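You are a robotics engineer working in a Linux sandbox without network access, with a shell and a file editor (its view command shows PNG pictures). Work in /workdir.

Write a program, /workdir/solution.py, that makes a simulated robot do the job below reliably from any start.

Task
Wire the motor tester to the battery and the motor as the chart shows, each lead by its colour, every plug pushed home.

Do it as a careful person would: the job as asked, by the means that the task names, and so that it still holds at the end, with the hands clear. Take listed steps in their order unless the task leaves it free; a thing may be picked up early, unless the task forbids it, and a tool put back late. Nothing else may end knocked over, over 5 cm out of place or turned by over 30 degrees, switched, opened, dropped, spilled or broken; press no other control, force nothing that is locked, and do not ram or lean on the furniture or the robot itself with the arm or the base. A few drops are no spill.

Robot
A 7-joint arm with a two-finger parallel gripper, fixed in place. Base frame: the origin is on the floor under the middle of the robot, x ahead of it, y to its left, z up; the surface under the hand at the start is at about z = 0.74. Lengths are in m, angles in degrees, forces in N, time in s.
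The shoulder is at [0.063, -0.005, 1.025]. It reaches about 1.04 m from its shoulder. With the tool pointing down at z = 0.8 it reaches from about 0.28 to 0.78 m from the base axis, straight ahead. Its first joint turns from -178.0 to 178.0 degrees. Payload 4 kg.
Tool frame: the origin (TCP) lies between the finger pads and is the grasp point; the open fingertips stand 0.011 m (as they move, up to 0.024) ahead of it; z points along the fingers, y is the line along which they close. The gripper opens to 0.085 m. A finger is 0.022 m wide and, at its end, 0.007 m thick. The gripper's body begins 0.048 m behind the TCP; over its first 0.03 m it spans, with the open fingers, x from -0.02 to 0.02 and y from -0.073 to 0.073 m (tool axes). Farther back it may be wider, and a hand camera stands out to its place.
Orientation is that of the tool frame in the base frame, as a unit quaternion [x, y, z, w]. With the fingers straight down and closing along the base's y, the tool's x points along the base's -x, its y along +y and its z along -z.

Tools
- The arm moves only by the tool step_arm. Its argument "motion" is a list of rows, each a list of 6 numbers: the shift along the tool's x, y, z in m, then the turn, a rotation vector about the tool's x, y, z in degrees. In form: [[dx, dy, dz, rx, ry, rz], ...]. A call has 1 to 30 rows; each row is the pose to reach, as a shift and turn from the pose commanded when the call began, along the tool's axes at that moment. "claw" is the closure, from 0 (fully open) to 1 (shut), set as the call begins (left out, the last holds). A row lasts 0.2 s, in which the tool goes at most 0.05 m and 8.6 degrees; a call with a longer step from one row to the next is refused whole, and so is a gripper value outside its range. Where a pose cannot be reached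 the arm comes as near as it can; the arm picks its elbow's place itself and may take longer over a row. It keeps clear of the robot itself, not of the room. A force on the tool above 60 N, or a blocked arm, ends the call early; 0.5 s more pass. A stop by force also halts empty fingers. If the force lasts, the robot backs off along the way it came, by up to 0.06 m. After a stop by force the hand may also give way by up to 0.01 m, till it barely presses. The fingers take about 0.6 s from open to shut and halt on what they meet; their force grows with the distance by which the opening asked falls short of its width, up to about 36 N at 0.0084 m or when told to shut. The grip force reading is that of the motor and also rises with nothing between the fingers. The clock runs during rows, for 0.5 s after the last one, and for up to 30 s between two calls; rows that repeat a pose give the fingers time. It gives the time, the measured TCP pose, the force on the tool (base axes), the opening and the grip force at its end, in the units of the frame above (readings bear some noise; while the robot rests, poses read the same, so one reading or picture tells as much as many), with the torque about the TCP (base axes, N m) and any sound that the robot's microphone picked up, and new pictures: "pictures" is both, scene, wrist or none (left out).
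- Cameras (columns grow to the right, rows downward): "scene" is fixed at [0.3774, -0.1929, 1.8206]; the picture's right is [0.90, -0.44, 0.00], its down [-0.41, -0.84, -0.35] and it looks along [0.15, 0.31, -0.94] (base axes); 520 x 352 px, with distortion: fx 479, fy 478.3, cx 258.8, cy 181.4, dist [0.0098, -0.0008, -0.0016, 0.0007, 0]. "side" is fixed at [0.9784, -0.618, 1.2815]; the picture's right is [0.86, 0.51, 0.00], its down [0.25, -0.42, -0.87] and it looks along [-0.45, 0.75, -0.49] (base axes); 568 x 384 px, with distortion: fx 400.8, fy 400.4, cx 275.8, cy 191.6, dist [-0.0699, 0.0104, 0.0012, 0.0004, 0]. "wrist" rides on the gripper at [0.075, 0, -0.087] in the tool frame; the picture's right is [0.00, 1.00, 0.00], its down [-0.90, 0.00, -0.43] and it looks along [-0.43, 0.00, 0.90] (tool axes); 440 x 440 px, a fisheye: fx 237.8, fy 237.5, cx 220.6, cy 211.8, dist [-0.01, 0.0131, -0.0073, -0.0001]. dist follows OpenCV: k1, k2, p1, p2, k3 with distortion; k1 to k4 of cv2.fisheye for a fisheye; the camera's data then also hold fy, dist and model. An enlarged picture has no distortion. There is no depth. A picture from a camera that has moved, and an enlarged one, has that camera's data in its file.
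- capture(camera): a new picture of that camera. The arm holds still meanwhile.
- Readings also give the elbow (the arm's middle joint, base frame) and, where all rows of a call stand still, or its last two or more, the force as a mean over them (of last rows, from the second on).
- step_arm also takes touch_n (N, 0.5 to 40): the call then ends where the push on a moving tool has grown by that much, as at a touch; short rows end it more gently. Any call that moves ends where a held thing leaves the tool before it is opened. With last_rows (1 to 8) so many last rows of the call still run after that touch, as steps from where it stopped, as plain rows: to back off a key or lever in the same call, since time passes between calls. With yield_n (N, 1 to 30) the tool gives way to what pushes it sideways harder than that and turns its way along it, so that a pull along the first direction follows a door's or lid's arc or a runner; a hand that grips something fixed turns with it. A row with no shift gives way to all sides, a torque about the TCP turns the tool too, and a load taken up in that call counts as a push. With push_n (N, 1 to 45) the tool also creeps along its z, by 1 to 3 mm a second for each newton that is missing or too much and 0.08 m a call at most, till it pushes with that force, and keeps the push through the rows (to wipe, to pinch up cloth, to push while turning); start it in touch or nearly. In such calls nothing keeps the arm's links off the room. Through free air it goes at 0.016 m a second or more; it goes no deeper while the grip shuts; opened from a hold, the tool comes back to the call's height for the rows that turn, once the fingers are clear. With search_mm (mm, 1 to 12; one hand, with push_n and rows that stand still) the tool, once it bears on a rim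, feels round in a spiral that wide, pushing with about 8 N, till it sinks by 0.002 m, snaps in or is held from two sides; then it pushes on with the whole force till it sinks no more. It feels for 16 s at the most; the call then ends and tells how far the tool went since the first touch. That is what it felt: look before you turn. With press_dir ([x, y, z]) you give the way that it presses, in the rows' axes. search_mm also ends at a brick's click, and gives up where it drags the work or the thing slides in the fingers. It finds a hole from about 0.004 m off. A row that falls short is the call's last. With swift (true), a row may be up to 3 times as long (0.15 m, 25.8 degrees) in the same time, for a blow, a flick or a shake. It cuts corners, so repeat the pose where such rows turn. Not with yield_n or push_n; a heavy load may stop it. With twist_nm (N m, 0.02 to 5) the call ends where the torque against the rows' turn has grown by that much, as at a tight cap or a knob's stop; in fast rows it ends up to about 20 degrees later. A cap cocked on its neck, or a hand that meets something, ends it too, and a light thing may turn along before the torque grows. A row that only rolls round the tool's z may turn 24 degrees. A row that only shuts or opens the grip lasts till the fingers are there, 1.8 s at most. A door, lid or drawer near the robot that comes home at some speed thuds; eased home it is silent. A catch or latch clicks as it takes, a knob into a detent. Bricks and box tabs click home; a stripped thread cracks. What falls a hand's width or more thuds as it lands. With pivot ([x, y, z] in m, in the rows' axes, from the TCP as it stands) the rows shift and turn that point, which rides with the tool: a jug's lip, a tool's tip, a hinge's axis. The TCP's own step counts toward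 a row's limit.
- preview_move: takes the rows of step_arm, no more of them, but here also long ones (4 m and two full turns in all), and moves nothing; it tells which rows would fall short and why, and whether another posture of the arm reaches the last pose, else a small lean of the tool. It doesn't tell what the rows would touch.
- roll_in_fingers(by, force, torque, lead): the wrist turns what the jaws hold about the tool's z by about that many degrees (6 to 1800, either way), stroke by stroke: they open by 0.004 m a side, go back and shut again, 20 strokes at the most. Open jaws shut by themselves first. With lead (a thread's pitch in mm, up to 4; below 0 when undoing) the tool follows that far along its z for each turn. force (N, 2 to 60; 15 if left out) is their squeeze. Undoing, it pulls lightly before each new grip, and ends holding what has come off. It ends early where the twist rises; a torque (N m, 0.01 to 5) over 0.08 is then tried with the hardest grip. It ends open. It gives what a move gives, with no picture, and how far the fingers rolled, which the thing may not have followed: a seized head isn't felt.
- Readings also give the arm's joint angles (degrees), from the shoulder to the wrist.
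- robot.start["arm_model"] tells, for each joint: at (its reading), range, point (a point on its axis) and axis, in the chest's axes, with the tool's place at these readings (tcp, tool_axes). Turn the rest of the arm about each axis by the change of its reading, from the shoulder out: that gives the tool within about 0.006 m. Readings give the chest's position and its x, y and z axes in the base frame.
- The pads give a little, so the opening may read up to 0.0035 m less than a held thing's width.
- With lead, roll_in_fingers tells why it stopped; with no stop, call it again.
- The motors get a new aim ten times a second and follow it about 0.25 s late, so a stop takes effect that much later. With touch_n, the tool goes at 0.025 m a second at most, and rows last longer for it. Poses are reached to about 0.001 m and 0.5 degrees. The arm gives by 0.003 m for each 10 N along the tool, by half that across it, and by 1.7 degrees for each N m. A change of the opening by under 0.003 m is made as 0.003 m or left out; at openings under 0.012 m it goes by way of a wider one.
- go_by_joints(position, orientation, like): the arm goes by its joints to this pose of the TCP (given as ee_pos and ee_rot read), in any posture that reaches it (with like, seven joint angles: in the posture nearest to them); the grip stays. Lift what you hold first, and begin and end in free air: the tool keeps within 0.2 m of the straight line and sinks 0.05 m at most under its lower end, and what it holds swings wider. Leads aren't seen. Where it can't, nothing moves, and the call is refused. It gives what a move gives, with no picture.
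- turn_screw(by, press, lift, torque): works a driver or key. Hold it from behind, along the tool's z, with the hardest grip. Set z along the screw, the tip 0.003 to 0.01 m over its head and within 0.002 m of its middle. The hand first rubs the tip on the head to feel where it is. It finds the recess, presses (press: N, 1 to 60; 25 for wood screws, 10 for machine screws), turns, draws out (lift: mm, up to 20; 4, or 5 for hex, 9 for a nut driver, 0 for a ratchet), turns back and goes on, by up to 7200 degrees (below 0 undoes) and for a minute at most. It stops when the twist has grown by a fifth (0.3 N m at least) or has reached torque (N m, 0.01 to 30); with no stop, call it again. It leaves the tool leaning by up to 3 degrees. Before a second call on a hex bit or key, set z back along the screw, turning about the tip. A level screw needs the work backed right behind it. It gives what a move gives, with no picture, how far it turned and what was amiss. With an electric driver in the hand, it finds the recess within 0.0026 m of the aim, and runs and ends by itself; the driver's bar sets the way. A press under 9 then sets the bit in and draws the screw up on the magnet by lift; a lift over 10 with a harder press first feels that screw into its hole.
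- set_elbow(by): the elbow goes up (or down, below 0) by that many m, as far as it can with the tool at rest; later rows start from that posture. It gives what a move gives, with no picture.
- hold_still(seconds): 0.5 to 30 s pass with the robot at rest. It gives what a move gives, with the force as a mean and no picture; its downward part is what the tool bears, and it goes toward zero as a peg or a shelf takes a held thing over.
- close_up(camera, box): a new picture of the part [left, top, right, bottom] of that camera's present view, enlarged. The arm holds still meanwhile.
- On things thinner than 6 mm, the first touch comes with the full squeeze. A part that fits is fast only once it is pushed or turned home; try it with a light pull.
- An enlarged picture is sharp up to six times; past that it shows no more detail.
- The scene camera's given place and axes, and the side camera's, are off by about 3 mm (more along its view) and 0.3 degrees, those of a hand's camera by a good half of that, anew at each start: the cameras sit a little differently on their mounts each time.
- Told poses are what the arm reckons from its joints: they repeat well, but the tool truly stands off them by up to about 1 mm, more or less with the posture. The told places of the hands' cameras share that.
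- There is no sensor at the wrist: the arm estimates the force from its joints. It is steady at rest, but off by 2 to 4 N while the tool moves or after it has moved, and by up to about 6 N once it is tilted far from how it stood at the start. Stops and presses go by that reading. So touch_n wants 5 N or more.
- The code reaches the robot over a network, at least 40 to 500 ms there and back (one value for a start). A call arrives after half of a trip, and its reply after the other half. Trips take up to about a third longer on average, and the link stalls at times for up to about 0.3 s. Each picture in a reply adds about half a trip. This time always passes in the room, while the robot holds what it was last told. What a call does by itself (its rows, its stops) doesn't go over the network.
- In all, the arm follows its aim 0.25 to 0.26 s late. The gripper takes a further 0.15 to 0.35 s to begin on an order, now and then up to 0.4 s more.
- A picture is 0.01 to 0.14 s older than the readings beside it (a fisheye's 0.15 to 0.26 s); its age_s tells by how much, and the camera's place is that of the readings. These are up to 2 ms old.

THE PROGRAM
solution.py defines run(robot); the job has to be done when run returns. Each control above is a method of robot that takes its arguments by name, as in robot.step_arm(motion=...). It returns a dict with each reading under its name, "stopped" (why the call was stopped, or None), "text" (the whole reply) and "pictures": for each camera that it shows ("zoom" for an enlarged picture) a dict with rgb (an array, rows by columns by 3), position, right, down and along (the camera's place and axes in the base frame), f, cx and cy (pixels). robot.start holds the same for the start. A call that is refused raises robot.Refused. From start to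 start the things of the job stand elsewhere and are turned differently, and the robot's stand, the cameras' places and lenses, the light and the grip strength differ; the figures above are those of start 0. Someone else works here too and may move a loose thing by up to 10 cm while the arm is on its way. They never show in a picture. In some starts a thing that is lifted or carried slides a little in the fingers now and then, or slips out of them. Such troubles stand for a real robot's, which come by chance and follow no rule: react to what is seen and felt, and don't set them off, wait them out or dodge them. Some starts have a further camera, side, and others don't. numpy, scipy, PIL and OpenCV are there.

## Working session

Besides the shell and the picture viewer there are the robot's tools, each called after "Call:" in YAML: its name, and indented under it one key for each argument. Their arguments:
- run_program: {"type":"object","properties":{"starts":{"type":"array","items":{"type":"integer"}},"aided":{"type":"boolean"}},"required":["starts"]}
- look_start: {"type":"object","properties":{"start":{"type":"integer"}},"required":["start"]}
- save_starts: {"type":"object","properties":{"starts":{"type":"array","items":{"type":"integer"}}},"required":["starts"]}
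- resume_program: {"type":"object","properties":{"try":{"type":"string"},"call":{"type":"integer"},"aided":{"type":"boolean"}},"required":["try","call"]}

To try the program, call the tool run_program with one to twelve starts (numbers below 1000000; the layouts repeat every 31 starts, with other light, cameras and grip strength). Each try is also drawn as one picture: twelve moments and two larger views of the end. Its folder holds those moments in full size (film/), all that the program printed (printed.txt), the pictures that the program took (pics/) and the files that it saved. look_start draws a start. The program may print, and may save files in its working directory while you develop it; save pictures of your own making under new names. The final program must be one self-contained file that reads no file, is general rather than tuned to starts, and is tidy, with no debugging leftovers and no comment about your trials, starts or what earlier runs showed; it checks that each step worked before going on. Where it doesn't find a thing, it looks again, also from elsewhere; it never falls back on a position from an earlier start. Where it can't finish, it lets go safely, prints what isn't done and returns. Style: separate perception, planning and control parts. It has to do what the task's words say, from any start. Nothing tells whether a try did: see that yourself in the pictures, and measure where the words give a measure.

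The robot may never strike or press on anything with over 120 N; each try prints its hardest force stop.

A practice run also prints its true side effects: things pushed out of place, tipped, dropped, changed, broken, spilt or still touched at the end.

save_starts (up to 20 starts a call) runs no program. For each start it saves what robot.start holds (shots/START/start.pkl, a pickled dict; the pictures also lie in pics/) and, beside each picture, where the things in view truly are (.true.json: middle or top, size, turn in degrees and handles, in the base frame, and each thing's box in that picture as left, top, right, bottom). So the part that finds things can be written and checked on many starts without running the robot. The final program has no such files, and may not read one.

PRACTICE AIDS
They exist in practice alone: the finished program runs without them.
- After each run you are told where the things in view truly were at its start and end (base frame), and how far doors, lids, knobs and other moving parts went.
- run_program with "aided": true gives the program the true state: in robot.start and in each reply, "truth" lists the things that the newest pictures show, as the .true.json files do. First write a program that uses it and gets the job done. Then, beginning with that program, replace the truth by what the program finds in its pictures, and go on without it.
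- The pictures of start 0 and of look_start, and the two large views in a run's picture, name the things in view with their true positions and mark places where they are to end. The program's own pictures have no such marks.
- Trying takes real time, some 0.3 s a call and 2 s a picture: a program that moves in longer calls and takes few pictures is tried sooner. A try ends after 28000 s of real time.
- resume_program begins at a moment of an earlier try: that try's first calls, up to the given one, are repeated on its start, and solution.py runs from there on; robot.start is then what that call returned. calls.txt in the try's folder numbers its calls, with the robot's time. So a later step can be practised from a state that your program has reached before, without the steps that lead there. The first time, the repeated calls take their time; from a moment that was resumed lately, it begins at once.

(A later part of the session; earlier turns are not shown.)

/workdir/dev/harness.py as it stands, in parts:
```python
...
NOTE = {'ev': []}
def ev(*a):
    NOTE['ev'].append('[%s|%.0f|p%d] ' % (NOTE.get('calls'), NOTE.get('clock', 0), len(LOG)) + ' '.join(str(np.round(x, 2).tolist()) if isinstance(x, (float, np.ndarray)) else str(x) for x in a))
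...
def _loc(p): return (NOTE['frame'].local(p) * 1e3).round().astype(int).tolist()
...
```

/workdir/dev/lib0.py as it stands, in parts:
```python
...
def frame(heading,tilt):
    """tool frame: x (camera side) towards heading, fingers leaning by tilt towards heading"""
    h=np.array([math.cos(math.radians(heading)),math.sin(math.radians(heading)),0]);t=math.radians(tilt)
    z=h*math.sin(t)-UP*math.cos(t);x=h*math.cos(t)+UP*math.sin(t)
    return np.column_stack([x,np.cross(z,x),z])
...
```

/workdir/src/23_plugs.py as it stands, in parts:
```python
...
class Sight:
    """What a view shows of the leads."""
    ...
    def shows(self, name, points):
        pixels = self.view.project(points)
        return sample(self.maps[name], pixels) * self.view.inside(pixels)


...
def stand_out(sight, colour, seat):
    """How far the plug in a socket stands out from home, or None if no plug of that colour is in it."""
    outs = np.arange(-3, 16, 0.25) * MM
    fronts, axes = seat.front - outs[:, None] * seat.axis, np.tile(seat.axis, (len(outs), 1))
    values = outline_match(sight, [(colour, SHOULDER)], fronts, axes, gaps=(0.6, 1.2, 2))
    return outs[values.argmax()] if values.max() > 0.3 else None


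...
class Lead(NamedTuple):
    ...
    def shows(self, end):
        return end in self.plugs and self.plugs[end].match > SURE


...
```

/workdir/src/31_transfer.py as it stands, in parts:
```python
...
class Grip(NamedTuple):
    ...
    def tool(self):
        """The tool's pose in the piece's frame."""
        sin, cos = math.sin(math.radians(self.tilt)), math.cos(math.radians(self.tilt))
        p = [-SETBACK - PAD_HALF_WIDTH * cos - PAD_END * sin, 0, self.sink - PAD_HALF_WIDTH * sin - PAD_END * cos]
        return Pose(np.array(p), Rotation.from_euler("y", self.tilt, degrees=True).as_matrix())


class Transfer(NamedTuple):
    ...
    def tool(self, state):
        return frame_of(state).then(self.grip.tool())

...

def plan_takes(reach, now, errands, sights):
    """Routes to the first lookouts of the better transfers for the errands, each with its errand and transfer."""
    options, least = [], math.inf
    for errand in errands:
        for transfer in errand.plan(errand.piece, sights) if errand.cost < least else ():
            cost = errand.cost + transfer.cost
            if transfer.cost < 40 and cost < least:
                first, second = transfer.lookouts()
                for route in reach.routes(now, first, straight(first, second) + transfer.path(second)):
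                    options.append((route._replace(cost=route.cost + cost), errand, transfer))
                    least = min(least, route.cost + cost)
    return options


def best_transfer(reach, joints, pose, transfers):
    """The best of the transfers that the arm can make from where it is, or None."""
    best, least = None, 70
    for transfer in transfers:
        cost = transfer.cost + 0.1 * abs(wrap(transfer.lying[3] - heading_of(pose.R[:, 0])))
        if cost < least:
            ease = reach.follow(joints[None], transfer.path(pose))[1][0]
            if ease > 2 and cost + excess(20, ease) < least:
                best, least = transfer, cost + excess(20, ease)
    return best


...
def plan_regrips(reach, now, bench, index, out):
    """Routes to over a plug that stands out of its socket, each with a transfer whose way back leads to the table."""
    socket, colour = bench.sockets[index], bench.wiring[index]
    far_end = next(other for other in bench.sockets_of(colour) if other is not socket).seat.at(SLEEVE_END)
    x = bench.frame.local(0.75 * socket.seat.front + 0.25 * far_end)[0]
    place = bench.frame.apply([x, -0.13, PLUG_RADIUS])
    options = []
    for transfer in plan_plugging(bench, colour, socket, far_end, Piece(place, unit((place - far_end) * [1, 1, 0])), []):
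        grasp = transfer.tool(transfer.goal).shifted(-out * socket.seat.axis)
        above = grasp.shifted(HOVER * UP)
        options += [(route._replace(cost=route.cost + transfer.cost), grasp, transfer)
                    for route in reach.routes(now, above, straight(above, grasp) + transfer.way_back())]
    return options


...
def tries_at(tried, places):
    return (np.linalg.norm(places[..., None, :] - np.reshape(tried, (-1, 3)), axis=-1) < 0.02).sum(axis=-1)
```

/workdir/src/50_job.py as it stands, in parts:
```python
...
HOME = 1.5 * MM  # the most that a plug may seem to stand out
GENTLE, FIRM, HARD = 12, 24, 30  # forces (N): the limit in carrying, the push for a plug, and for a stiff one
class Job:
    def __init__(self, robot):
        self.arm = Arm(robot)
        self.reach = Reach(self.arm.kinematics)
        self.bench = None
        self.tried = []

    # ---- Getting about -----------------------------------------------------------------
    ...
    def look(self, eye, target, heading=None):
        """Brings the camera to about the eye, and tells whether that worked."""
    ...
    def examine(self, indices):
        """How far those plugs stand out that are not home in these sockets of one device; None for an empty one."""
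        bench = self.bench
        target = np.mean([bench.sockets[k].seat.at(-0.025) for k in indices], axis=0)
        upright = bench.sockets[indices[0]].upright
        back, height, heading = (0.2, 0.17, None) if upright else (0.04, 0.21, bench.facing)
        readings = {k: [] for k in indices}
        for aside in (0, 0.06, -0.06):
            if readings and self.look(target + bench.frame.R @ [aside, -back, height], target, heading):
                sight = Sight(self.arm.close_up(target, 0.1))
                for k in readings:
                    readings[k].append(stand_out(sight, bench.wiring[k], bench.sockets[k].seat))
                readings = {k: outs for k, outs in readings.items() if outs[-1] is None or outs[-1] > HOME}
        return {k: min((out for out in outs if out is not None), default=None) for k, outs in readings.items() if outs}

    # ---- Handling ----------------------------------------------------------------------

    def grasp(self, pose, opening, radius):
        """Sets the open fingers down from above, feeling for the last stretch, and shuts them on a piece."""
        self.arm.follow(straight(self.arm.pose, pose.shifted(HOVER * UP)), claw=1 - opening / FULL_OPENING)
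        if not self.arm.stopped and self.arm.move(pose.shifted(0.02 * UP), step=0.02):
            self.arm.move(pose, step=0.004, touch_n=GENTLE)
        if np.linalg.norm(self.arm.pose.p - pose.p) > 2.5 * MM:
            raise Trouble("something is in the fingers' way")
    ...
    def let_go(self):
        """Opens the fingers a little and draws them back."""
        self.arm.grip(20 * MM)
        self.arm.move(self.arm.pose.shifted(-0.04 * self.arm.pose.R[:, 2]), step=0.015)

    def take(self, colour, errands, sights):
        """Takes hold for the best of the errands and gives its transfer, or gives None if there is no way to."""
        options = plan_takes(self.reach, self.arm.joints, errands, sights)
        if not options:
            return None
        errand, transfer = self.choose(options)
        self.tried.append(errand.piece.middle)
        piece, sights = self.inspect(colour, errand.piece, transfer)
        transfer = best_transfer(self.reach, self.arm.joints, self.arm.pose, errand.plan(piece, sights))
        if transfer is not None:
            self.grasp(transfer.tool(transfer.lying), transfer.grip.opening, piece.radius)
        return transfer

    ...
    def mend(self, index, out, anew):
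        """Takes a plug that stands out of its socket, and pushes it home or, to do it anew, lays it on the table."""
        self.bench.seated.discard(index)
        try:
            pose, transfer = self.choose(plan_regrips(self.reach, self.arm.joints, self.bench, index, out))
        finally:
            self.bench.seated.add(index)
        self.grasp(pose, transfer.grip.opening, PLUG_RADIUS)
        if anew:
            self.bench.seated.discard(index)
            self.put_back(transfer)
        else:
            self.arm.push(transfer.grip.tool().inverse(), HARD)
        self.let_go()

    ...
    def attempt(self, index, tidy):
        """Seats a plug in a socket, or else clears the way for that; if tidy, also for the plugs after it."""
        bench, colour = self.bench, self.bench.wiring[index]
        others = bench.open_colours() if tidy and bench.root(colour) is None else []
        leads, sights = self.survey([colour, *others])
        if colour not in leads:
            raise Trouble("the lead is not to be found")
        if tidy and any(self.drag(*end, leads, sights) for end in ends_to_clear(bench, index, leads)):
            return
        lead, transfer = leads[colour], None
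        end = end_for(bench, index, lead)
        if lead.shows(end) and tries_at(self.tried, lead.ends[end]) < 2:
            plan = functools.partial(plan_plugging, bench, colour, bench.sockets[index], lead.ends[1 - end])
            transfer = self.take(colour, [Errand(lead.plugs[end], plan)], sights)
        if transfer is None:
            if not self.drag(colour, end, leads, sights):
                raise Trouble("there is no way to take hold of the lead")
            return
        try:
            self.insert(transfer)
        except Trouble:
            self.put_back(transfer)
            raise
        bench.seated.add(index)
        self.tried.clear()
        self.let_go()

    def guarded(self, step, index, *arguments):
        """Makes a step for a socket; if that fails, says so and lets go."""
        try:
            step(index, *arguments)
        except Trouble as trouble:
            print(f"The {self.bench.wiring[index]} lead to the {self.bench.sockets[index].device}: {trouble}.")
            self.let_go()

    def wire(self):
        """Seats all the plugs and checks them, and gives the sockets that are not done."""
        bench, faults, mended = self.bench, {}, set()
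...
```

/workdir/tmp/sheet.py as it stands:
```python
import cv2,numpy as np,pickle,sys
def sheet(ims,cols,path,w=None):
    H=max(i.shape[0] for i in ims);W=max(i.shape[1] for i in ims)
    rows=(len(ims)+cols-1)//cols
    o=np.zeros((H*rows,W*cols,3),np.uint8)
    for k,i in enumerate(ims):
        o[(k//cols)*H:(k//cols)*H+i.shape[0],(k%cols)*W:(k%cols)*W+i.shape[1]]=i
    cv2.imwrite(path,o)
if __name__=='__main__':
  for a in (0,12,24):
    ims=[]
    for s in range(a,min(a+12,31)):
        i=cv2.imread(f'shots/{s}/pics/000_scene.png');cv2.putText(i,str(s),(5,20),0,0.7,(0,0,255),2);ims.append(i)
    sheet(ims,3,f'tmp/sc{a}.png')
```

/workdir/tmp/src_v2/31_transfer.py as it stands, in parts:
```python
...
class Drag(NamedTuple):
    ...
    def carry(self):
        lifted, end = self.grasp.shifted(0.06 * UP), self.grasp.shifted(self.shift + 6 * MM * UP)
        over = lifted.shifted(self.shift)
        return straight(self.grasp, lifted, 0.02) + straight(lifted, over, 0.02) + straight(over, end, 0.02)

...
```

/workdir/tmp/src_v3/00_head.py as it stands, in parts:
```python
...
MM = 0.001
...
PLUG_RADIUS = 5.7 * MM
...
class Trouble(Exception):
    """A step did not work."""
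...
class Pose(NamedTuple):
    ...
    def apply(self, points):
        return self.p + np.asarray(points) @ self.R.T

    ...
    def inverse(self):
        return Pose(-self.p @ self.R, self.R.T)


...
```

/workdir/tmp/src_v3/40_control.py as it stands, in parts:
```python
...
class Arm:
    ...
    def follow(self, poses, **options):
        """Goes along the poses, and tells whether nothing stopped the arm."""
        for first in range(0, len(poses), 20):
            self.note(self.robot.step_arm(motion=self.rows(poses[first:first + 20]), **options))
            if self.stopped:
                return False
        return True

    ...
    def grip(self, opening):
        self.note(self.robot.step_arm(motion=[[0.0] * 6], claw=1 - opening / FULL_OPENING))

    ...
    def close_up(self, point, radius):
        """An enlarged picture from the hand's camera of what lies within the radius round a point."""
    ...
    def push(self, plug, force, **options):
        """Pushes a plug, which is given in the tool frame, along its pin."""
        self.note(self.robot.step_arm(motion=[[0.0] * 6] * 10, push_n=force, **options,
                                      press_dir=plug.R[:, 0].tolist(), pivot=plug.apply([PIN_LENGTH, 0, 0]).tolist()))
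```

View /workdir/runs/028_start74/film.png

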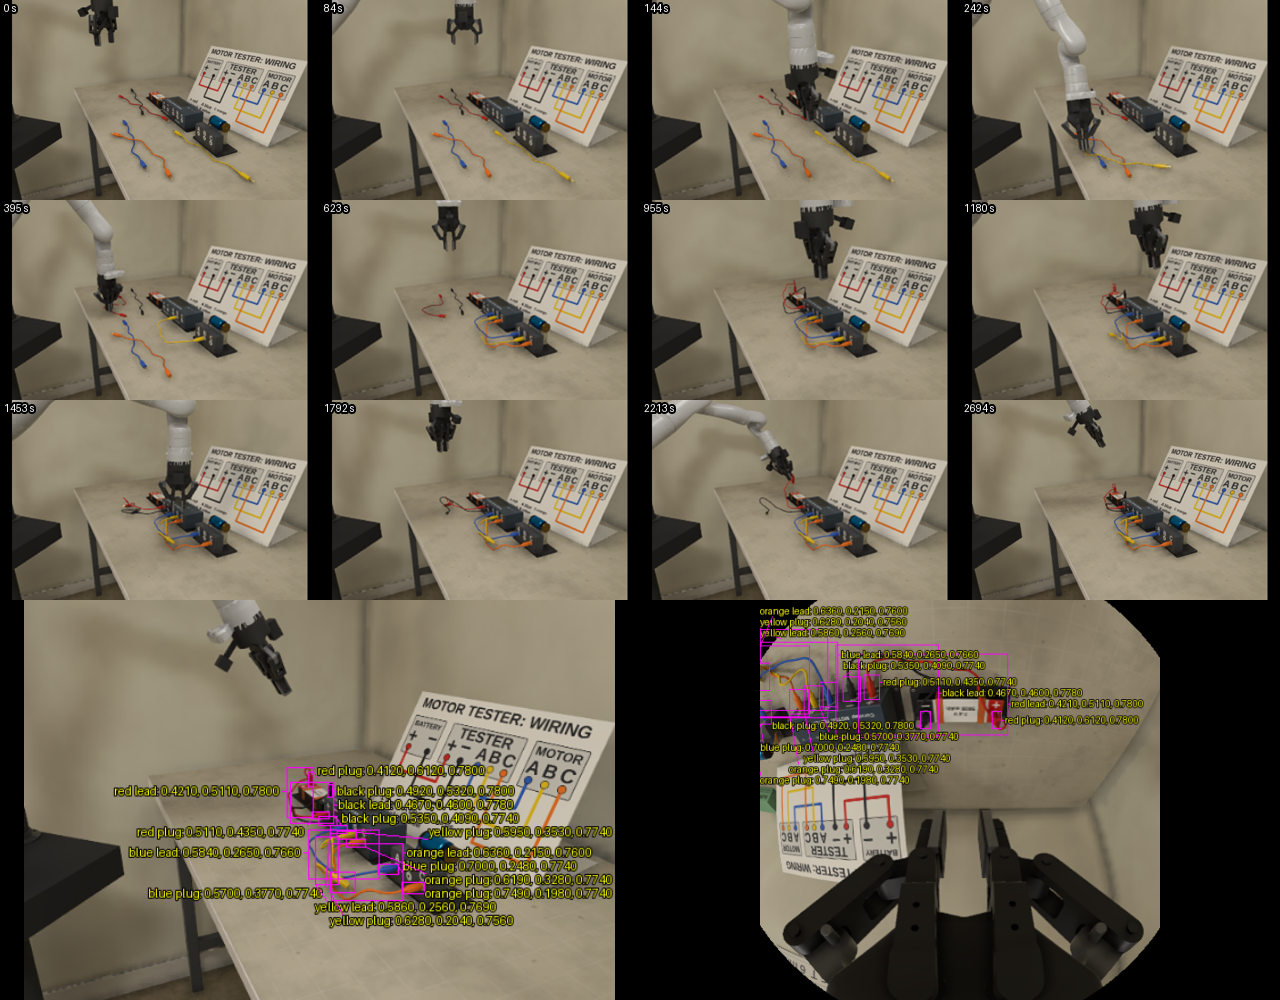

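```bash
cd /workdir && sed -n '/^\[538/,$p' runs/028_start74/ev.txt | grep -v "] out " | cut -c1-170 | awk 'NR<95'
```

```text
[538|986|p151] ODD examine {0: 5.2, 1: 4.5}
[538|986|p151] ODD mend 5 5.75 False
[545|1003|p151] down err [0.69, -0.21, 0.02]
[546|1006|p151] push 0 tip [2.61, -0.32, 3.08] ang 2.5 heard: snap | None w 11.6 [31, 54, -3, 71, 1, 49, 12]
[548|1009|p151] ODD mend 8 4.25 False
[555|1023|p151] down err [-0.56, 0.3, 0.15]
[556|1026|p151] push 0 tip [1.08, 0.15, 1.02] ang 2.2 heard: snap | None w 11.6 [13, 62, -8, 50, 3, 61, 28]
[558|1029|p151] ODD mend 0 5.25 False
[565|1044|p151] down err [0.45, 0.09, -0.98]
[566|1047|p151] push 0 tip [-4.16, 0.82, 0.95] ang 1.6  | None w 11.6 [88, 58, 18, 82, 55, 33, 68]
[568|1051|p151] ODD mend 1 4.5 False
[574|1062|p151] TROUBLE something is in the fingers' way
[591|1086|p154] ODD examine {3: 4.2}
[596|1095|p155] ODD examine {}
[611|1119|p158] ODD examine {0: 4.5, 1: 4.2}
[611|1119|p158] ODD mend 3 0.0 False
[618|1137|p158] down err [0.11, -0.54, -0.48]
[619|1139|p158] push 0 tip [3.73, -0.44, 0.31] ang 2.4  | None w 11.6 [40, 52, -1, 74, 0, 47, 5]
[621|1143|p158] ODD mend 5 0.0 True
[628|1156|p158] down err [0.24, -0.05, -1.29]
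[628|1156|p158] ODD put back 11.6
[629|1158|p158] HEARD step_arm heard: pop
[633|1172|p158] ODD mend 8 0.0 True
[640|1188|p158] down err [0.72, 0.11, 0.57]
[640|1188|p158] ODD put back 11.6
[641|1190|p158] HEARD step_arm heard: pop
[645|1204|p158] ODD mend 0 0.0 True
[652|1224|p158] down err [-3.23, 0.29, -1.02]
[652|1224|p158] ODD put back 11.9
[657|1242|p158] ODD mend 1 0.0 True
[664|1256|p158] down err [-1.01, -0.33, -0.09]
[664|1256|p158] ODD put back 11.6
[669|1272|p158] == attempt yellow 5
[694|1299|p174] survey 4 red:[-228,-113] yel:[81,-134],[161,-89] bla:[-144,-111]
[701|1314|p176] inspect plug ([81, -133, 6] h-173 p0 m0.89) was [81, -134, 6]
[705|1320|p176] down err [0.06, -0.21, -0.17]
[705|1320|p176] take tilt 10 open 20 sink 4.7 cost 3 turn -97 end 0 roll 0 w 11.6 to [35, 0, 34] [18, 52, -5, 80, -6, 53, 125]
[710|1337|p176] push 4 tip [-0.62, -0.31, 0.58] ang 1.5 heard: snap |  w 11.6 [43, 53, 22, 74, -27, 50, 30]
[712|1340|p176] == attempt yellow 8
[719|1346|p180] survey 1 yel:[161,-95]
[719|1346|p180] take None
[719|1346|p180] drag yellow [161, -95, 6]
[726|1357|p182] TROUBLE the lead is not where it seemed to be
[728|1360|p182] == attempt yellow 8
[735|1366|p186] survey 1 yel:[161,-95]
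[735|1366|p186] take None
[735|1366|p186] drag yellow [161, -95, 6]
[742|1377|p188] TROUBLE the lead is not where it seemed to be
[744|1380|p188] == attempt yellow 8
[751|1386|p192] survey 1 yel:[162,-95]
[751|1386|p192] take None
[751|1386|p192] drag yellow [162, -95, 6]
[758|1397|p194] TROUBLE the lead is not where it seemed to be
[760|1400|p194] == attempt yellow 8
[767|1406|p198] survey 1 yel:[162,-95]
[767|1406|p198] take None
[767|1406|p198] drag yellow [162, -95, 6]
[774|1418|p200] TROUBLE the lead is not where it seemed to be
[776|1420|p200] == attempt yellow 8
[783|1426|p204] survey 1 yel:[162,-95]
[783|1426|p204] take None
[783|1426|p204] drag yellow [162, -95, 6]
[790|1438|p206] TROUBLE the lead is not where it seemed to be
[792|1440|p206] == attempt yellow 8
[799|1446|p210] survey 1 yel:[161,-95]
[799|1446|p210] take None
[799|1446|p210] drag yellow [161, -95, 6]
[806|1458|p212] TROUBLE the lead is not where it seemed to be
[808|1460|p212] == attempt yellow 8
[815|1466|p216] survey 1 yel:[161,-95]
[815|1466|p216] take None
[815|1466|p216] drag yellow [161, -95, 6]
[822|1478|p218] TROUBLE the lead is not where it seemed to be
[824|1480|p218] == attempt yellow 8
[831|1486|p222] survey 1 yel:[162,-95]
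[831|1486|p222] take None
[831|1486|p222] drag yellow [162, -95, 6]
[838|1498|p224] TROUBLE the lead is not where it seemed to be
[840|1501|p224] == attempt yellow 8
[847|1506|p228] survey 1 yel:[161,-95]
[847|1506|p228] take None
[847|1506|p228] drag yellow [161, -95, 6]
[854|1518|p230] TROUBLE the lead is not where it seemed to be
[856|1521|p230] == attempt yellow 8
[863|1527|p234] survey 1 yel:[161,-95]
[863|1527|p234] take None
[863|1527|p234] drag yellow [161, -95, 6]
[870|1538|p236] TROUBLE the lead is not where it seemed to be
[872|1541|p236] == attempt yellow 8
[879|1547|p240] survey 1 yel:[161,-95]
[879|1547|p240] take None
[879|1547|p240] drag yellow [161, -95, 6]
[886|1558|p242] TROUBLE the lead is not where it seemed to be
[888|1561|p242] == attempt yellow 8
```

```bash
cd /workdir && sed -n '/^\[550/,$p' runs/028_start75/ev.txt | grep -v "] out " | cut -c1-170 | awk 'NR<110'; grep -h "] out .*None" runs/028*/ev.txt | awk '{print $3,$4,$6}' | sort -k3 -n | tail -5; cat tmp/w6.py
```

```text
[560|1073|p169] ODD examine {0: 5.0, 1: 5.0}
[560|1073|p169] ODD mend 5 5.25 False
[567|1091|p169] down err [0.1, -0.18, 0.09]
[568|1094|p169] push 0 tip [2.49, 0.15, 1.89] ang 2.4 heard: snap | None w 11.6 [36, 52, -2, 74, 1, 47, 7]
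[570|1097|p169] ODD mend 8 5.25 False
[577|1110|p169] down err [-0.46, 0.01, -0.17]
[578|1113|p169] push 0 tip [2.38, 0.55, 2.19] ang 2.5 heard: snap | None w 11.6 [18, 59, -6, 58, 3, 56, 23]
[580|1117|p169] ODD mend 0 5.0 False
[587|1133|p169] down err [0.12, -0.16, 0.35]
[588|1136|p169] push 0 tip [2.89, 0.25, 3.09] ang 1.5  | None w 11.6 [81, 61, -2, 73, 67, 48, 64]
[590|1140|p169] ODD mend 1 5.0 False
[597|1152|p169] down err [0.71, 0.63, -0.22]
[598|1155|p169] push 0 tip [3.28, -0.09, 2.13] ang 1.4  | None w 11.6 [80, 60, 7, 92, 94, 42, 34]
[605|1169|p170] ODD examine {}
[610|1177|p171] ODD examine {}
[625|1203|p174] ODD examine {0: 2.3, 1: 4.5}
[625|1203|p174] ODD mend 3 0.0 False
[632|1221|p174] down err [0.17, -0.02, -0.22]
[633|1224|p174] push 0 tip [2.76, -0.02, 2.6] ang 2.8  | None w 11.6 [45, 52, 0, 74, 0, 47, 0]
[635|1228|p174] ODD mend 5 0.0 True
[642|1240|p174] down err [-0.67, 0.38, 0.26]
[642|1240|p174] ODD put back 11.6
[643|1242|p174] HEARD step_arm heard: pop
[647|1257|p174] ODD mend 8 0.0 True
[654|1274|p174] down err [0.47, 0.43, -0.61]
[654|1274|p174] ODD put back 11.6
[655|1275|p174] HEARD step_arm heard: pop
[659|1290|p174] ODD mend 0 0.0 True
[666|1311|p174] down err [-0.09, 0.68, -0.43]
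[666|1311|p174] ODD put back 11.6
[671|1329|p174] ODD mend 1 0.0 True
[678|1343|p174] down err [0.1, -0.17, -0.87]
[678|1343|p174] ODD put back 12.5
[683|1360|p174] == attempt yellow 5
[696|1377|p182] survey 2 red:[-236,-116] yel:[83,-124],[188,-96] bla:[-126,-108]
[703|1393|p184] inspect plug ([84, -124, 6] h162 p0 m0.89) was [83, -124, 6]
[707|1400|p184] down err [0.16, 0.26, -0.44]
[707|1400|p184] take tilt 10 open 20 sink 4.7 cost 0 turn -72 end 0 roll 0 w 11.6 to [35, 0, 34] [26, 49, 2, 89, -17, 44, 104]
[711|1416|p184] push 4 tip [0.3, 0.09, 1.02] ang 1.8 heard: snap |  w 11.6 [50, 53, 25, 76, -28, 49, 27]
[713|1419|p184] == attempt yellow 8
[720|1425|p188] survey 1 yel:[179,-93]
[727|1443|p190] inspect plug ([179, -93, 19] h-62 p-18 m0.90) was [179, -93, 6]
[731|1451|p190] down err [0.23, -0.39, -0.31]
[731|1451|p190] take tilt 10 open 16 sink 4.7 cost 18 turn 152 end -0 roll 0 w 12.0 to [219, 0, 34] [19, 50, 0, 81, -10, 45, -120]
[736|1469|p190] push 4 tip [0.18, 0.24, 0.5] ang 2.1 heard: snap |  w 11.6 [8, 62, -30, 59, 27, 58, 9]
[738|1472|p190] == attempt black 1
[745|1479|p194] survey 1 bla:[-126,-108]
[745|1479|p194] take None
[745|1479|p194] drag black [-126, -108, 6]
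[752|1494|p196] inspect cable ([-103, -150, 8] h141 p0 m0.86) was [-103, -151, 2]
[756|1500|p196] down err [-0.78, 0.13, -0.01]
[756|1500|p196] take tilt 0 open 14 sink 4.7 cost 0 turn -69 end -18 roll 0 w 2.8 to [-84, -151, 6] [44, 46, -12, 97, 14, 39, 33]
[759|1511|p196] == attempt black 1
[772|1523|p204] survey 2 bla:[-82,-153]
[772|1523|p204] take None
[772|1523|p204] drag black [-82, -153, 6]
[779|1537|p206] inspect cable ([-25, -152, 38] h112 p0 m0.84) was [-13, -145, 2]
[783|1543|p206] down err [0.71, 0.03, -0.4]
[783|1543|p206] take tilt 0 open 14 sink 4.7 cost 0 turn -7 end 15 roll 0 w 3.2 to [-15, -153, 6] [37, 42, -9, 97, 9, 41, 17]
[784|1546|p206] STOP step_arm stopped in row 5: the force on the tool changed by as much as was asked; the commanded pose now lies on the row's line,  [4.2, 2.6, -3.2]
[784|1546|p206] ODD put back 3.2
[788|1553|p206] == attempt black 1
[801|1566|p214] survey 2 bla:[-66,-164]
[808|1586|p216] inspect plug ([-67, -163, 6] h-29 p0 m0.56) was [-66, -164, 6]
[812|1594|p216] down err [0.47, 1.23, -1.59]
[812|1594|p216] take tilt 35 open 20 sink 4.7 cost 12 turn -61 end -180 roll 0 w 11.6 to [-164, 44, 30] [71, 60, 15, 73, 11, 73, -140]
[817|1616|p216] push 4 tip [3.4, 0.03, 1.71] ang 3.2 heard: snap |  w 11.6 [50, 58, -17, 112, -26, -52, -159]
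[819|1619|p216] == attempt red 0
[826|1629|p220] survey 1 red:[-236,-117]
[826|1629|p220] take None
[826|1629|p220] drag red [-236, -117, 6]
[833|1644|p222] inspect cable ([-193, -160, 7] h-168 p0 m0.83) was [-192, -161, 2]
[837|1651|p222] down err [-0.36, -0.14, 0.41]
[837|1651|p222] take tilt 0 open 14 sink 4.7 cost 0 turn 36 end -42 roll 0 w 3.2 to [-183, -150, 6] [60, 46, -4, 95, 5, 40, -99]
[840|1660|p222] == attempt red 0
[847|1667|p226] survey 1 red:[-256,-184]
[854|1684|p228] inspect plug ([-256, -182, 6] h-20 p0 m0.65) was [-256, -184, 6]
[858|1692|p228] down err [0.92, -2.81, -2.25]
[858|1692|p228] take tilt 35 open 20 sink 4.7 cost 45 turn -40 end -150 roll 0 w 12.5 to [-278, 44, 30] [88, 67, 16, 56, 6, 86, -146]
[863|1713|p228] push 4 tip [2.59, -0.37, 2.62] ang 1.6  |  w 11.6 [28, 69, -48, 104, -12, -35, -120]
[863|1713|p228] ODD put back 11.6
[866|1729|p228] TROUBLE the plug does not go in
[868|1732|p228] == attempt red 0
[875|1742|p232] survey 1 red:[-260,-182]
[875|1742|p232] take None
[875|1742|p232] drag red [-260, -182, 6]
[882|1756|p234] inspect cable ([-217, -169, 9] h-126 p0 m0.83) was [-217, -169, 2]
[886|1762|p234] down err [-0.25, -1.01, 0.17]
[886|1762|p234] take tilt 0 open 14 sink 4.7 cost 0 turn 3 end -34 roll 0 w 3.2 to [-181, -186, 6] [72, 46, 11, 96, -12, 40, -47]
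[889|1772|p234] == attempt red 0
[896|1778|p238] survey 1 red:[-219,-229]
[903|1795|p240] inspect plug ([-218, -226, 16] h-13 p-31 m0.77) was [-219, -229, 6]
[907|1803|p240] down err [0.75, 0.22, -0.72]
[907|1803|p240] take tilt 45 open 20 sink 4.7 cost 12 turn -47 end -150 roll 0 w 11.6 to [-278, 44, 30] [82, 45, 10, 96, 4, 49, -134]
[911|1826|p240] push 4 tip [-1.15, -0.25, 2.83] ang 3.7  |  w 11.6 [34, 61, -40, 100, -26, -22, -118]
[912|1828|p240] push 0 tip [-0.2, -0.38, 5.11] ang 5.3  | None w 11.6 [32, 63, -42, 100, -24, -24, -118]
[912|1828|p240] ODD put back 11.6
[915|1847|p240] TROUBLE the plug does not go in
[917|1850|p240] == attempt red 0
[924|1860|p244] survey 1 red:[-225,-224]
[931|1878|p246] inspect plug ([-225, -221, 16] h-21 p-30 m0.81) was [-225, -224, 6]
[935|1886|p246] down err [0.17, -0.34, -0.71]
[935|1886|p246] take tilt 45 open 20 sink 4.7 cost 19 turn -39 end -150 roll 0 w 11.6 to [-278, 44, 30] [82, 47, 12, 92, 1, 54, -140]
[939|1907|p246] push 4 tip [-0.17, -0.52, 1.21] ang 1.9 heard: snap |  w 11.6 [36, 59, -36, 99, -28, -19, -118]
[946|1924|p247] ODD examine {}
[951|1932|p248] ODD examine {}
[961|1950|p250] ODD examine {}
black -47 0.05
black -47 0.09
black -47 0.11
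black -47 0.19
black -164 0.23
import sys; sys.path.insert(0,'/workdir')
from dev.off import *
ims=[]
run,s=int(sys.argv[1]),int(sys.argv[2])
pics,note=load(run,s)
for i in map(int,sys.argv[3:]): ims.append(label(bgr(pics[i]),f'{s} p{i}',440))
sheet(ims,4,'tmp/a.png')
```

```bash
cd /workdir && python tmp/w6.py 28 74 176 177 178 179 180 181 186 187 && cat dev/off.py && cat dev/t_plan.py
```

```text
"""offline helpers: from dev.off import *"""
import glob,pickle,sys,json
for _f in sorted(glob.glob('/workdir/src/*.py')): exec(compile(open(_f).read(),_f,'exec'),globals())
sys.path.insert(0,'/workdir/tmp')
from sheet import sheet
def load(run,start=None):
    d=sorted(glob.glob('/workdir/runs/%03d_start%s'%(run,'*' if start is None else start)))[0]
    L=pickle.load(open(d+'/log.pkl','rb'))
    for z in L['pics']: z['rgb']=cv2.imdecode(z['jpg'],1)
    return L['pics'],L['note']
def starts(run): return sorted(int(d.split('start')[-1]) for d in glob.glob('/workdir/runs/%03d_start*'%run))
def view(z):
    return View(z,z['q'])
def bgr(z): return np.ascontiguousarray((z.rgb if isinstance(z,View) else z['rgb'])[:,:,::-1])
def label(i,t,size=None):
    if size: i=cv2.resize(i,(size,size*i.shape[0]//i.shape[1]),interpolation=cv2.INTER_AREA)
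    cv2.putText(i,str(t),(4,14),0,0.5,(0,255,0),1);return i
def truth(s):
    th={}
    for f in glob.glob(f'/workdir/shots/{s%31}/pics/*.true.json'):
        for t in json.load(open(f))['things']: th[(t['name'],tuple(t['centre']))]=t
    return list(th.values())
def start(s): return pickle.load(open(f'/workdir/shots/{s}/start.pkl','rb'))
def surveys():
    out={}
    for r in (16,17,18):
        for s in starts(r): out[s%31]=(r,s)
    return [out[k] for k in sorted(out)]
def overs(pics,note):
    "x -> (tiles, area)"
    fr=Pose(*note['frame']);out={}
    for l in note['ev']:
        if '] over' in l and l.endswith('True'):
            x,i=l.split()[2:4];out[float(x)]=([view(z) for z in pics[int(i):int(i)+4]],fr.shifted(fr.R@[float(x),-0.11,0]))
    return out
def img(s): return np.ascontiguousarray((np.clip(s.view.rgb*0.75,0,1)*255).astype(np.uint8)[:,:,::-1])
from dev.off import *
from dev.t_leads import draw,px
import time
from multiprocessing import Pool
WIRING=tuple('red black red black blue yellow orange blue yellow orange'.split())
def one(rs):
    r,s=rs;pics,note=load(r,s);o=overs(pics,note);bench=Bench({k:Pose(*v) for k,v in note['poses'].items()});bench.wiring=WIRING
    sights=[from_above(*o[x],(0.32,0.22)) for x in (0.17,-0.21)]
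    leads={c:trace_lead([p for si in sights for p in find_plugs(si,c,bench.devices)],[p for si in sights for p in find_cable(si,c,bench.devices)],None) for c in COLOURS}
    reach=Reach(Kinematics(start(s%31)));order=plan_order(bench,leads);im=draw(bench,leads)
    todo=ends_to_clear(bench,order[0],leads)
    for c in (WIRING[order[0]],'red','black'):
        for e in (0,1):
            l=leads[c]
            if not(l.shows(e) and grips_for(l.plugs[e],c,[],bench.obstacles(),[(10,0)])) and (c,e) not in todo: todo.append((c,e))
    out=[]
    for c,e in todo:
        t=time.process_time();errands=plan_drags(bench,leads,c,e,sights,[]);t1=time.process_time()
        opts=plan_takes(reach,pics[-1]['q'],errands,sights)
        if not opts: out.append(c+' NONE');continue
        route,er,tr=min(opts,key=lambda o:o[0].cost);sh=tr.goal[:3]-tr.lying[:3];h=er.piece.middle
        k=[p is er.piece for p in leads[c].pieces].index(True)
        cv2.arrowedLine(im,px(bench,h),px(bench,h+sh),(0,130,0),1)
        for j in (0,1):
            a=trailing(leads[c].ends[j],leads[c].arcs[k,j],h,(h+sh)[None],None)[0]
            cv2.line(im,px(bench,h+sh),px(bench,a),(255,255,255),1);cv2.circle(im,px(bench,a),3,(255,255,255),-1)
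        out.append('%s %.0f+%.0f+%.0f %.1fs+%.1fs'%(c[:3],er.cost,tr.cost,route.cost-er.cost-tr.cost,t1-t,time.process_time()-t1))
    print(s,WIRING[order[0]],' | '.join(out),flush=True)
    return label(im,s,490)
if __name__=='__main__':
    with Pool(2) as p: ims=p.map(one,surveys())
    sheet(ims,4,'tmp/a.png')
```

View /workdir/tmp/a.png

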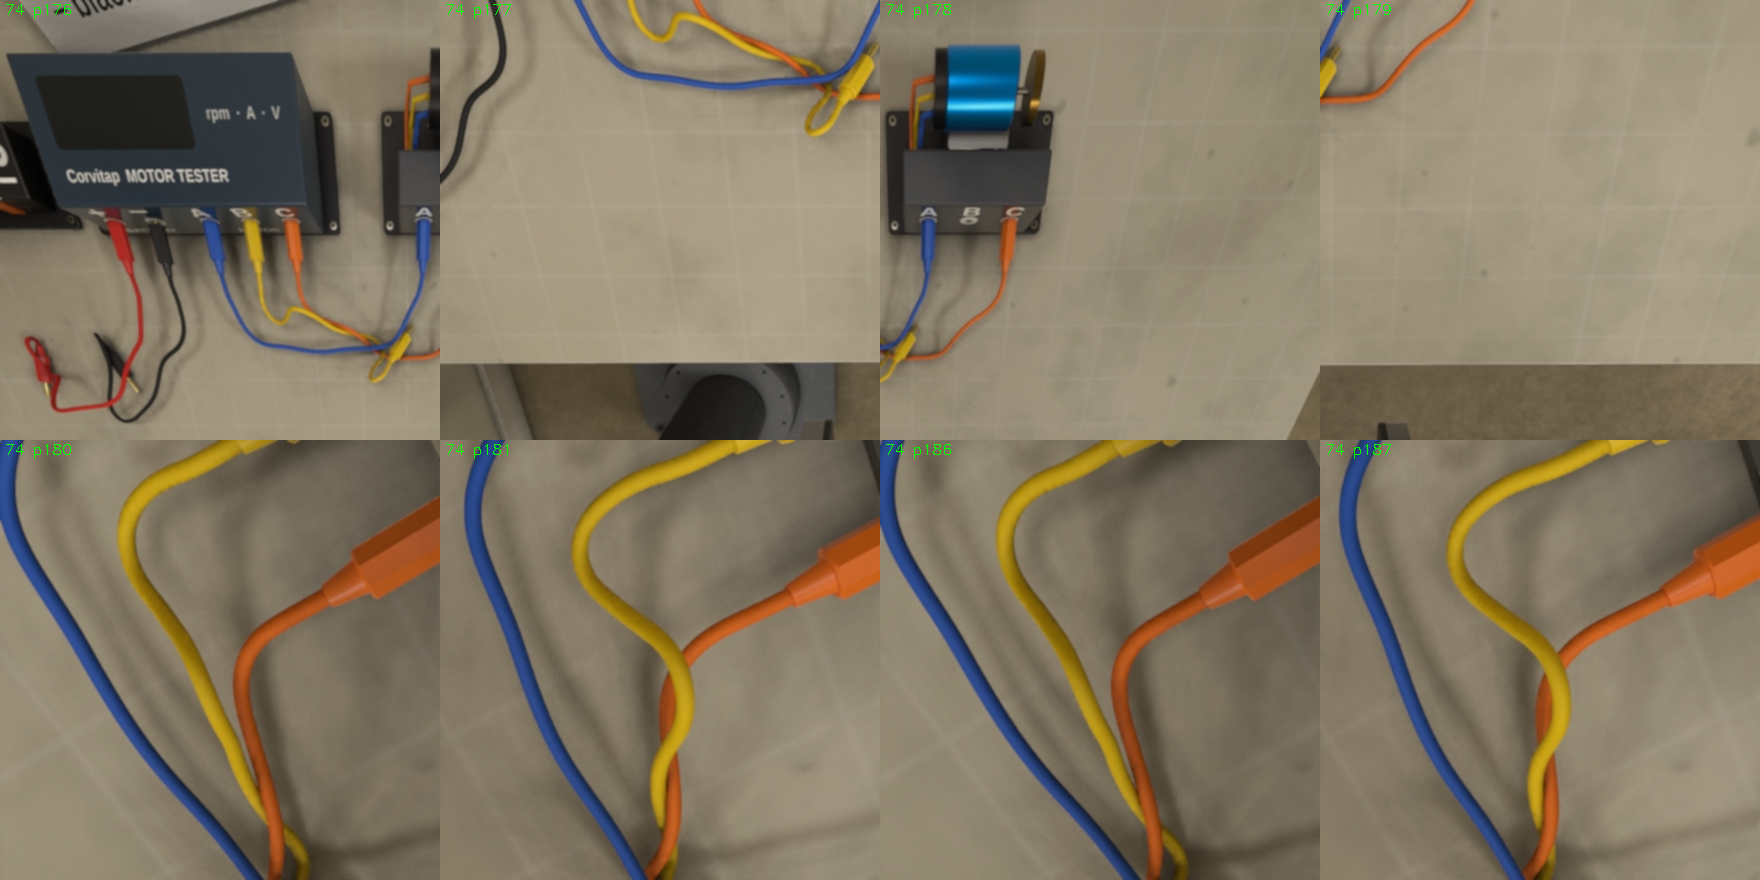

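```bash
cd /workdir && python - <<'E'
p='src/31_transfer.py';s=open(p).read()
s=s.replace('''def plan_takes(reach, now, errands, sights):
    """Routes to the first lookouts of the better transfers for the errands, each with its errand and transfer."""''',
'''def plan_takes(reach, now, errands, sights, limit):
    """Routes to the first lookouts of the better transfers for the errands, each with its errand and transfer."""''')
s=s.replace("if transfer.cost < 40 and cost < least:","if transfer.cost < limit and cost < least:")
s=s.replace('''def best_transfer(reach, joints, pose, transfers):
    """The best of the transfers that the arm can make from where it is, or None."""
    best, least = None, 70''','''def best_transfer(reach, joints, pose, transfers, limit):
    """The best of the transfers that the arm can make from where it is at a cost within the limit, or None."""
    best, least = None, limit''')
s=s.replace("place = bench.frame.apply([x, -0.13, PLUG_RADIUS])","place = bench.frame.apply([x, -0.18, PLUG_RADIUS])")
open(p,'w').write(s)
p='src/50_job.py';s=open(p).read()
s=s.replace('''        self.tried = []
''','''        self.tried = []  # the places reached for since the last plug was seated
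        self.failures = 0  # the steps that have failed since then
''',1)
s=s.replace('''        """Takes hold for the best of the errands and gives its transfer, or gives None if there is no way to."""
        options = plan_takes(self.reach, self.arm.joints, errands, sights)
''','''        """Takes hold for the best of the errands and gives its transfer, or gives None if there is no way to.

        The more steps have failed, the more awkward a grip it puts up with.
        """
        limit = 40 + 20 * self.failures
        errands = [errand for errand in errands if tries_at(self.tried, errand.piece.middle) < 2 + self.failures // 4]
        options = plan_takes(self.reach, self.arm.joints, errands, sights, limit)
''')
s=s.replace("self.arm.pose, errand.plan(piece, sights))","self.arm.pose, errand.plan(piece, sights), limit + 30)")
s=s.replace("if lead.shows(end) and tries_at(self.tried, lead.ends[end]) < 2:","if lead.shows(end):")
s=s.replace('''        self.tried.clear()
''','''        self.tried, self.failures = [], 0
''')
s=s.replace('''{trouble}.")
            self.let_go()

    def wire''','''{trouble}.")
            self.failures += 1
            self.let_go()

    def wire''')
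s=s.replace("self.arm.push(transfer.grip.tool().inverse(), HARD)","self.arm.push(transfer.grip.tool().inverse(), HARD, search_mm=1)")
old=s[s.index("        readings = {k: [] for k in indices}"):s.index("    # ---- Handling")]
new='''        readings = {k: [] for k in indices}
        for aside in (0, 0.06, -0.06):
            if readings and self.look(target + bench.frame.R @ [aside, -back, height], target, heading):
                sight = Sight(self.arm.close_up(target, 0.1))
                for k in readings:
                    readings[k].append(stand_out(sight, bench.wiring[k], bench.sockets[k].seat))
                readings = {k: outs for k, outs in readings.items() if outs[0] is None or outs[0] > HOME}
        seen = {k: [out for out in outs if out is not None] for k, outs in readings.items() if outs}
        return {k: np.median(outs) if outs else None for k, outs in seen.items() if not outs or np.median(outs) > HOME}

'''
s=s.replace(old,new)
open(p,'w').write(s)
E
cat > dev/x_drop.py <<'E'

# ---- dev: let plugs fall on the way, to practise the recovery
import random
_insert0 = Job.insert
_DROP = dict(done=set(), rng=None)
def _insert1(self, transfer):
    index = NOTE['what'][1]
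    if _DROP['rng'] is None: _DROP['rng'] = random.Random(int(self.bench.frame.p[0] * 1e6))
    rng = _DROP['rng']
    if index not in _DROP['done']:
        _DROP['done'].add(index)
        if rng.random() < 0.6:
            k = max(2, round(len(transfer.carry) * rng.uniform(0.35, 1)))
            self.arm.follow([transfer.tool(s) for s in transfer.carry[:k]], touch_n=GENTLE)
            self.arm.grip(30 * MM); self.arm.grip(0)
            ev('ODD drop', k, len(transfer.carry), _loc(transfer.carry[k - 1][:3]), self.arm.width * 1e3)
            raise Trouble('dropped')
    return _insert0(self, transfer)
Job.insert = _insert1
E
dev/mk.sh dev/x_drop.py; sed -i 's/errands,sights)/errands,sights,40)/' dev/t_plan.py
```

```text
(no output)
```

Call:
run_program:
  starts: [76,77,80,81]

```text
start 76: the program ran to its end; ended at 1143 s after 676 calls; force stops 0; side effects: none; picture: runs/029_start76/film.png
truly, at the start (base frame, m): black lead middle [0.354, 0.399, 0.743]; black plug middle [0.235, 0.514, 0.746], turned 73.0 degrees; black plug middle [0.472, 0.285, 0.746], turned 149.0 degrees; red lead middle [0.255, 0.376, 0.743]; red plug middle [0.118, 0.485, 0.746], turned -131.0 degrees; red plug middle [0.395, 0.271, 0.746], turned 58.0 degrees; blue lead middle [0.719, 0.083, 0.743]; blue plug middle [0.608, 0.189, 0.746], turned -134.0 degrees; blue plug middle [0.834, -0.018, 0.746], turned 48.0 degrees; yellow lead middle [0.606, 0.068, 0.743]; yellow plug middle [0.494, 0.172, 0.746], turned -134.0 degrees; yellow plug middle [0.718, -0.036, 0.746], turned -132.0 degrees; orange lead middle [0.528, -0.003, 0.743]; orange plug middle [0.418, 0.104, 0.746], turned 45.0 degrees; orange plug middle [0.635, -0.112, 0.746], turned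 -139.0 degrees
truly, at the end (base frame, m): black lead middle [0.433, 0.33, 0.809]; black plug middle [0.457, 0.426, 0.78], turned 164.0 degrees; black plug middle [0.501, 0.305, 0.774], turned -107.0 degrees; red lead middle [0.394, 0.389, 0.803]; red plug middle [0.376, 0.506, 0.78], turned -16.0 degrees; red plug middle [0.476, 0.329, 0.774], turned -39.0 degrees; blue lead middle [0.552, 0.16, 0.76]; blue plug middle [0.535, 0.271, 0.774], turned -44.0 degrees; blue plug middle [0.664, 0.141, 0.774], turned -45.0 degrees; yellow lead middle [0.574, 0.133, 0.766]; yellow plug middle [0.559, 0.247, 0.774], turned -45.0 degrees; yellow plug middle [0.689, 0.117, 0.774], turned -45.0 degrees; orange lead middle [0.598, 0.108, 0.768]; orange plug middle [0.584, 0.222, 0.774], turned 127.0 degrees; orange plug middle [0.714, 0.092, 0.774], turned -36.0 degrees; wiring chart middle [0.699, 0.399, 0.873], turned -48.0 degrees
The blue lead to the tester: dropped.
The blue lead to the motor: dropped.
The blue lead to the motor: something is in the fingers' way.
The blue lead to the motor: something is in the fingers' way.
The orange lead to the tester: dropped.
The orange lead to the tester: something is in the fingers' way.
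The orange lead to the motor: dropped.
The red lead to the tester: dropped.
The black lead to the tester: dropped.
The red lead to the battery: dropped.
seated 10 cpu 49

start 77: the program ran to its end; ended at 988 s after 612 calls; force stops 0; side effects: none; picture: runs/029_start77/film.png
truly, at the start (base frame, m): black lead middle [0.375, 0.505, 0.744]; black plug middle [0.239, 0.598, 0.746], turned 47.0 degrees; black plug middle [0.509, 0.408, 0.746], turned -124.0 degrees; red lead middle [0.272, 0.593, 0.743]; red plug middle [0.178, 0.74, 0.746], turned -150.0 degrees; red plug middle [0.371, 0.448, 0.746], turned 38.0 degrees; blue lead middle [0.673, 0.255, 0.743]; blue plug middle [0.567, 0.364, 0.746], turned -137.0 degrees; blue plug middle [0.784, 0.148, 0.746], turned 45.0 degrees; yellow lead middle [0.474, 0.249, 0.748]; yellow plug middle [0.362, 0.347, 0.746], turned 57.0 degrees; yellow plug middle [0.544, 0.118, 0.746], turned -162.0 degrees; orange lead middle [0.467, 0.186, 0.743]; orange plug middle [0.335, 0.263, 0.746], turned 50.0 degrees; orange plug middle [0.597, 0.107, 0.746], turned -108.0 degrees
truly, at the end (base frame, m): black lead middle [0.399, 0.506, 0.8]; black plug middle [0.421, 0.602, 0.78], turned -150.0 degrees; black plug middle [0.466, 0.481, 0.774], turned 135.0 degrees; red lead middle [0.369, 0.572, 0.795]; red plug middle [0.341, 0.683, 0.78], turned 44.0 degrees; red plug middle [0.441, 0.506, 0.774], turned 97.0 degrees; blue lead middle [0.515, 0.336, 0.764]; blue plug middle [0.499, 0.448, 0.774], turned -57.0 degrees; blue plug middle [0.629, 0.318, 0.774], turned -38.0 degrees; yellow lead middle [0.54, 0.309, 0.769]; yellow plug middle [0.524, 0.423, 0.774], turned -45.0 degrees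; yellow plug middle [0.654, 0.293, 0.774], turned -89.0 degrees; orange lead middle [0.562, 0.284, 0.769]; orange plug middle [0.549, 0.399, 0.774], turned 161.0 degrees; orange plug middle [0.679, 0.269, 0.774], turned -45.0 degrees; wiring chart middle [0.702, 0.603, 0.873], turned -56.0 degrees
The blue lead to the motor: dropped.
The yellow lead to the tester: dropped.
The yellow lead to the motor: something is in the fingers' way.
The yellow lead to the motor: dropped.
The orange lead to the motor: dropped.
The red lead to the tester: dropped.
The black lead to the tester: dropped.
The black lead to the battery: dropped.
seated 10 cpu 43

start 80: the program ran to its end; ended at 1138 s after 582 calls; force stops 0; side effects: none; picture: runs/029_start80/film.png
truly, at the start (base frame, m): black lead middle [0.342, 0.375, 0.743]; black plug middle [0.23, 0.495, 0.746], turned 70.0 degrees; black plug middle [0.455, 0.254, 0.746], turned 146.0 degrees; red lead middle [0.263, 0.343, 0.743]; red plug middle [0.152, 0.478, 0.746], turned -143.0 degrees; red plug middle [0.378, 0.211, 0.746], turned 46.0 degrees; blue lead middle [0.708, 0.091, 0.743]; blue plug middle [0.588, 0.185, 0.746], turned -129.0 degrees; blue plug middle [0.832, 0.002, 0.746], turned 54.0 degrees; yellow lead middle [0.61, 0.016, 0.743]; yellow plug middle [0.496, 0.117, 0.746], turned 93.0 degrees; yellow plug middle [0.728, -0.083, 0.746], turned 145.0 degrees; orange lead middle [0.615, 0.019, 0.744]; orange plug middle [0.543, 0.151, 0.746], turned -143.0 degrees; orange plug middle [0.688, -0.113, 0.746], turned 31.0 degrees
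truly, at the end (base frame, m): black lead middle [0.441, 0.337, 0.792]; black plug middle [0.457, 0.426, 0.78], turned -15.0 degrees; black plug middle [0.501, 0.305, 0.774], turned 125.0 degrees; red lead middle [0.394, 0.388, 0.803]; red plug middle [0.376, 0.506, 0.78], turned -15.0 degrees; red plug middle [0.477, 0.33, 0.774], turned -44.0 degrees; blue lead middle [0.55, 0.159, 0.764]; blue plug middle [0.535, 0.271, 0.774], turned -6.0 degrees; blue plug middle [0.665, 0.141, 0.774], turned -46.0 degrees; yellow lead middle [0.573, 0.134, 0.769]; yellow plug middle [0.559, 0.247, 0.774], turned -149.0 degrees; yellow plug middle [0.689, 0.117, 0.774], turned -20.0 degrees; orange lead middle [0.598, 0.108, 0.767]; orange plug middle [0.584, 0.222, 0.774], turned -58.0 degrees; orange plug middle [0.714, 0.092, 0.774], turned -40.0 degrees; wiring chart middle [0.731, 0.399, 0.873], turned -56.0 degrees
The blue lead to the tester: dropped.
The blue lead to the motor: dropped.
The orange lead to the motor: dropped.
The red lead to the tester: dropped.
The black lead to the tester: dropped.
The red lead to the battery: the carry was cut short: stopped in row 4: the held thing left the tool; the commanded pose is now the measured one.
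seated 10 cpu 40

start 81: the program ran to its end; ended at 1294 s after 590 calls; force stops 0; side effects: none; picture: runs/029_start81/film.png
truly, at the start (base frame, m): black lead middle [0.301, 0.584, 0.743]; black plug middle [0.199, 0.714, 0.746], turned 65.0 degrees; black plug middle [0.403, 0.455, 0.746], turned 141.0 degrees; red lead middle [0.213, 0.431, 0.743]; red plug middle [0.127, 0.584, 0.746], turned -153.0 degrees; red plug middle [0.302, 0.281, 0.746], turned 35.0 degrees; blue lead middle [0.551, 0.254, 0.743]; blue plug middle [0.417, 0.329, 0.746], turned 65.0 degrees; blue plug middle [0.687, 0.184, 0.746], turned -32.0 degrees; yellow lead middle [0.644, 0.206, 0.743]; yellow plug middle [0.55, 0.327, 0.746], turned -142.0 degrees; yellow plug middle [0.738, 0.086, 0.746], turned -149.0 degrees; orange lead middle [0.538, 0.085, 0.743]; orange plug middle [0.404, 0.158, 0.746], turned 61.0 degrees; orange plug middle [0.67, 0.008, 0.746], turned -123.0 degrees; wiring chart middle [0.735, 0.518, 0.873], turned -40.0 degrees
truly, at the end (base frame, m): black lead middle [0.401, 0.436, 0.791]; black plug middle [0.421, 0.532, 0.78], turned 167.0 degrees; black plug middle [0.466, 0.411, 0.774], turned -53.0 degrees; red lead middle [0.358, 0.495, 0.803]; red plug middle [0.341, 0.613, 0.78], turned -16.0 degrees; red plug middle [0.441, 0.436, 0.774], turned 132.0 degrees; blue lead middle [0.527, 0.277, 0.764]; blue plug middle [0.629, 0.247, 0.774], turned 135.0 degrees; blue plug middle [0.499, 0.377, 0.774], turned -71.0 degrees; yellow lead middle [0.548, 0.25, 0.77]; yellow plug middle [0.524, 0.353, 0.774], turned 135.0 degrees; yellow plug middle [0.654, 0.223, 0.774], turned 157.0 degrees; orange lead middle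 [0.563, 0.214, 0.767]; orange plug middle [0.549, 0.328, 0.774], turned 161.0 degrees; orange plug middle [0.679, 0.198, 0.774], turned 46.0 degrees
The yellow lead to the tester: dropped.
The blue lead to the tester: dropped.
The orange lead to the tester: dropped.
seated 10 cpu 47
```

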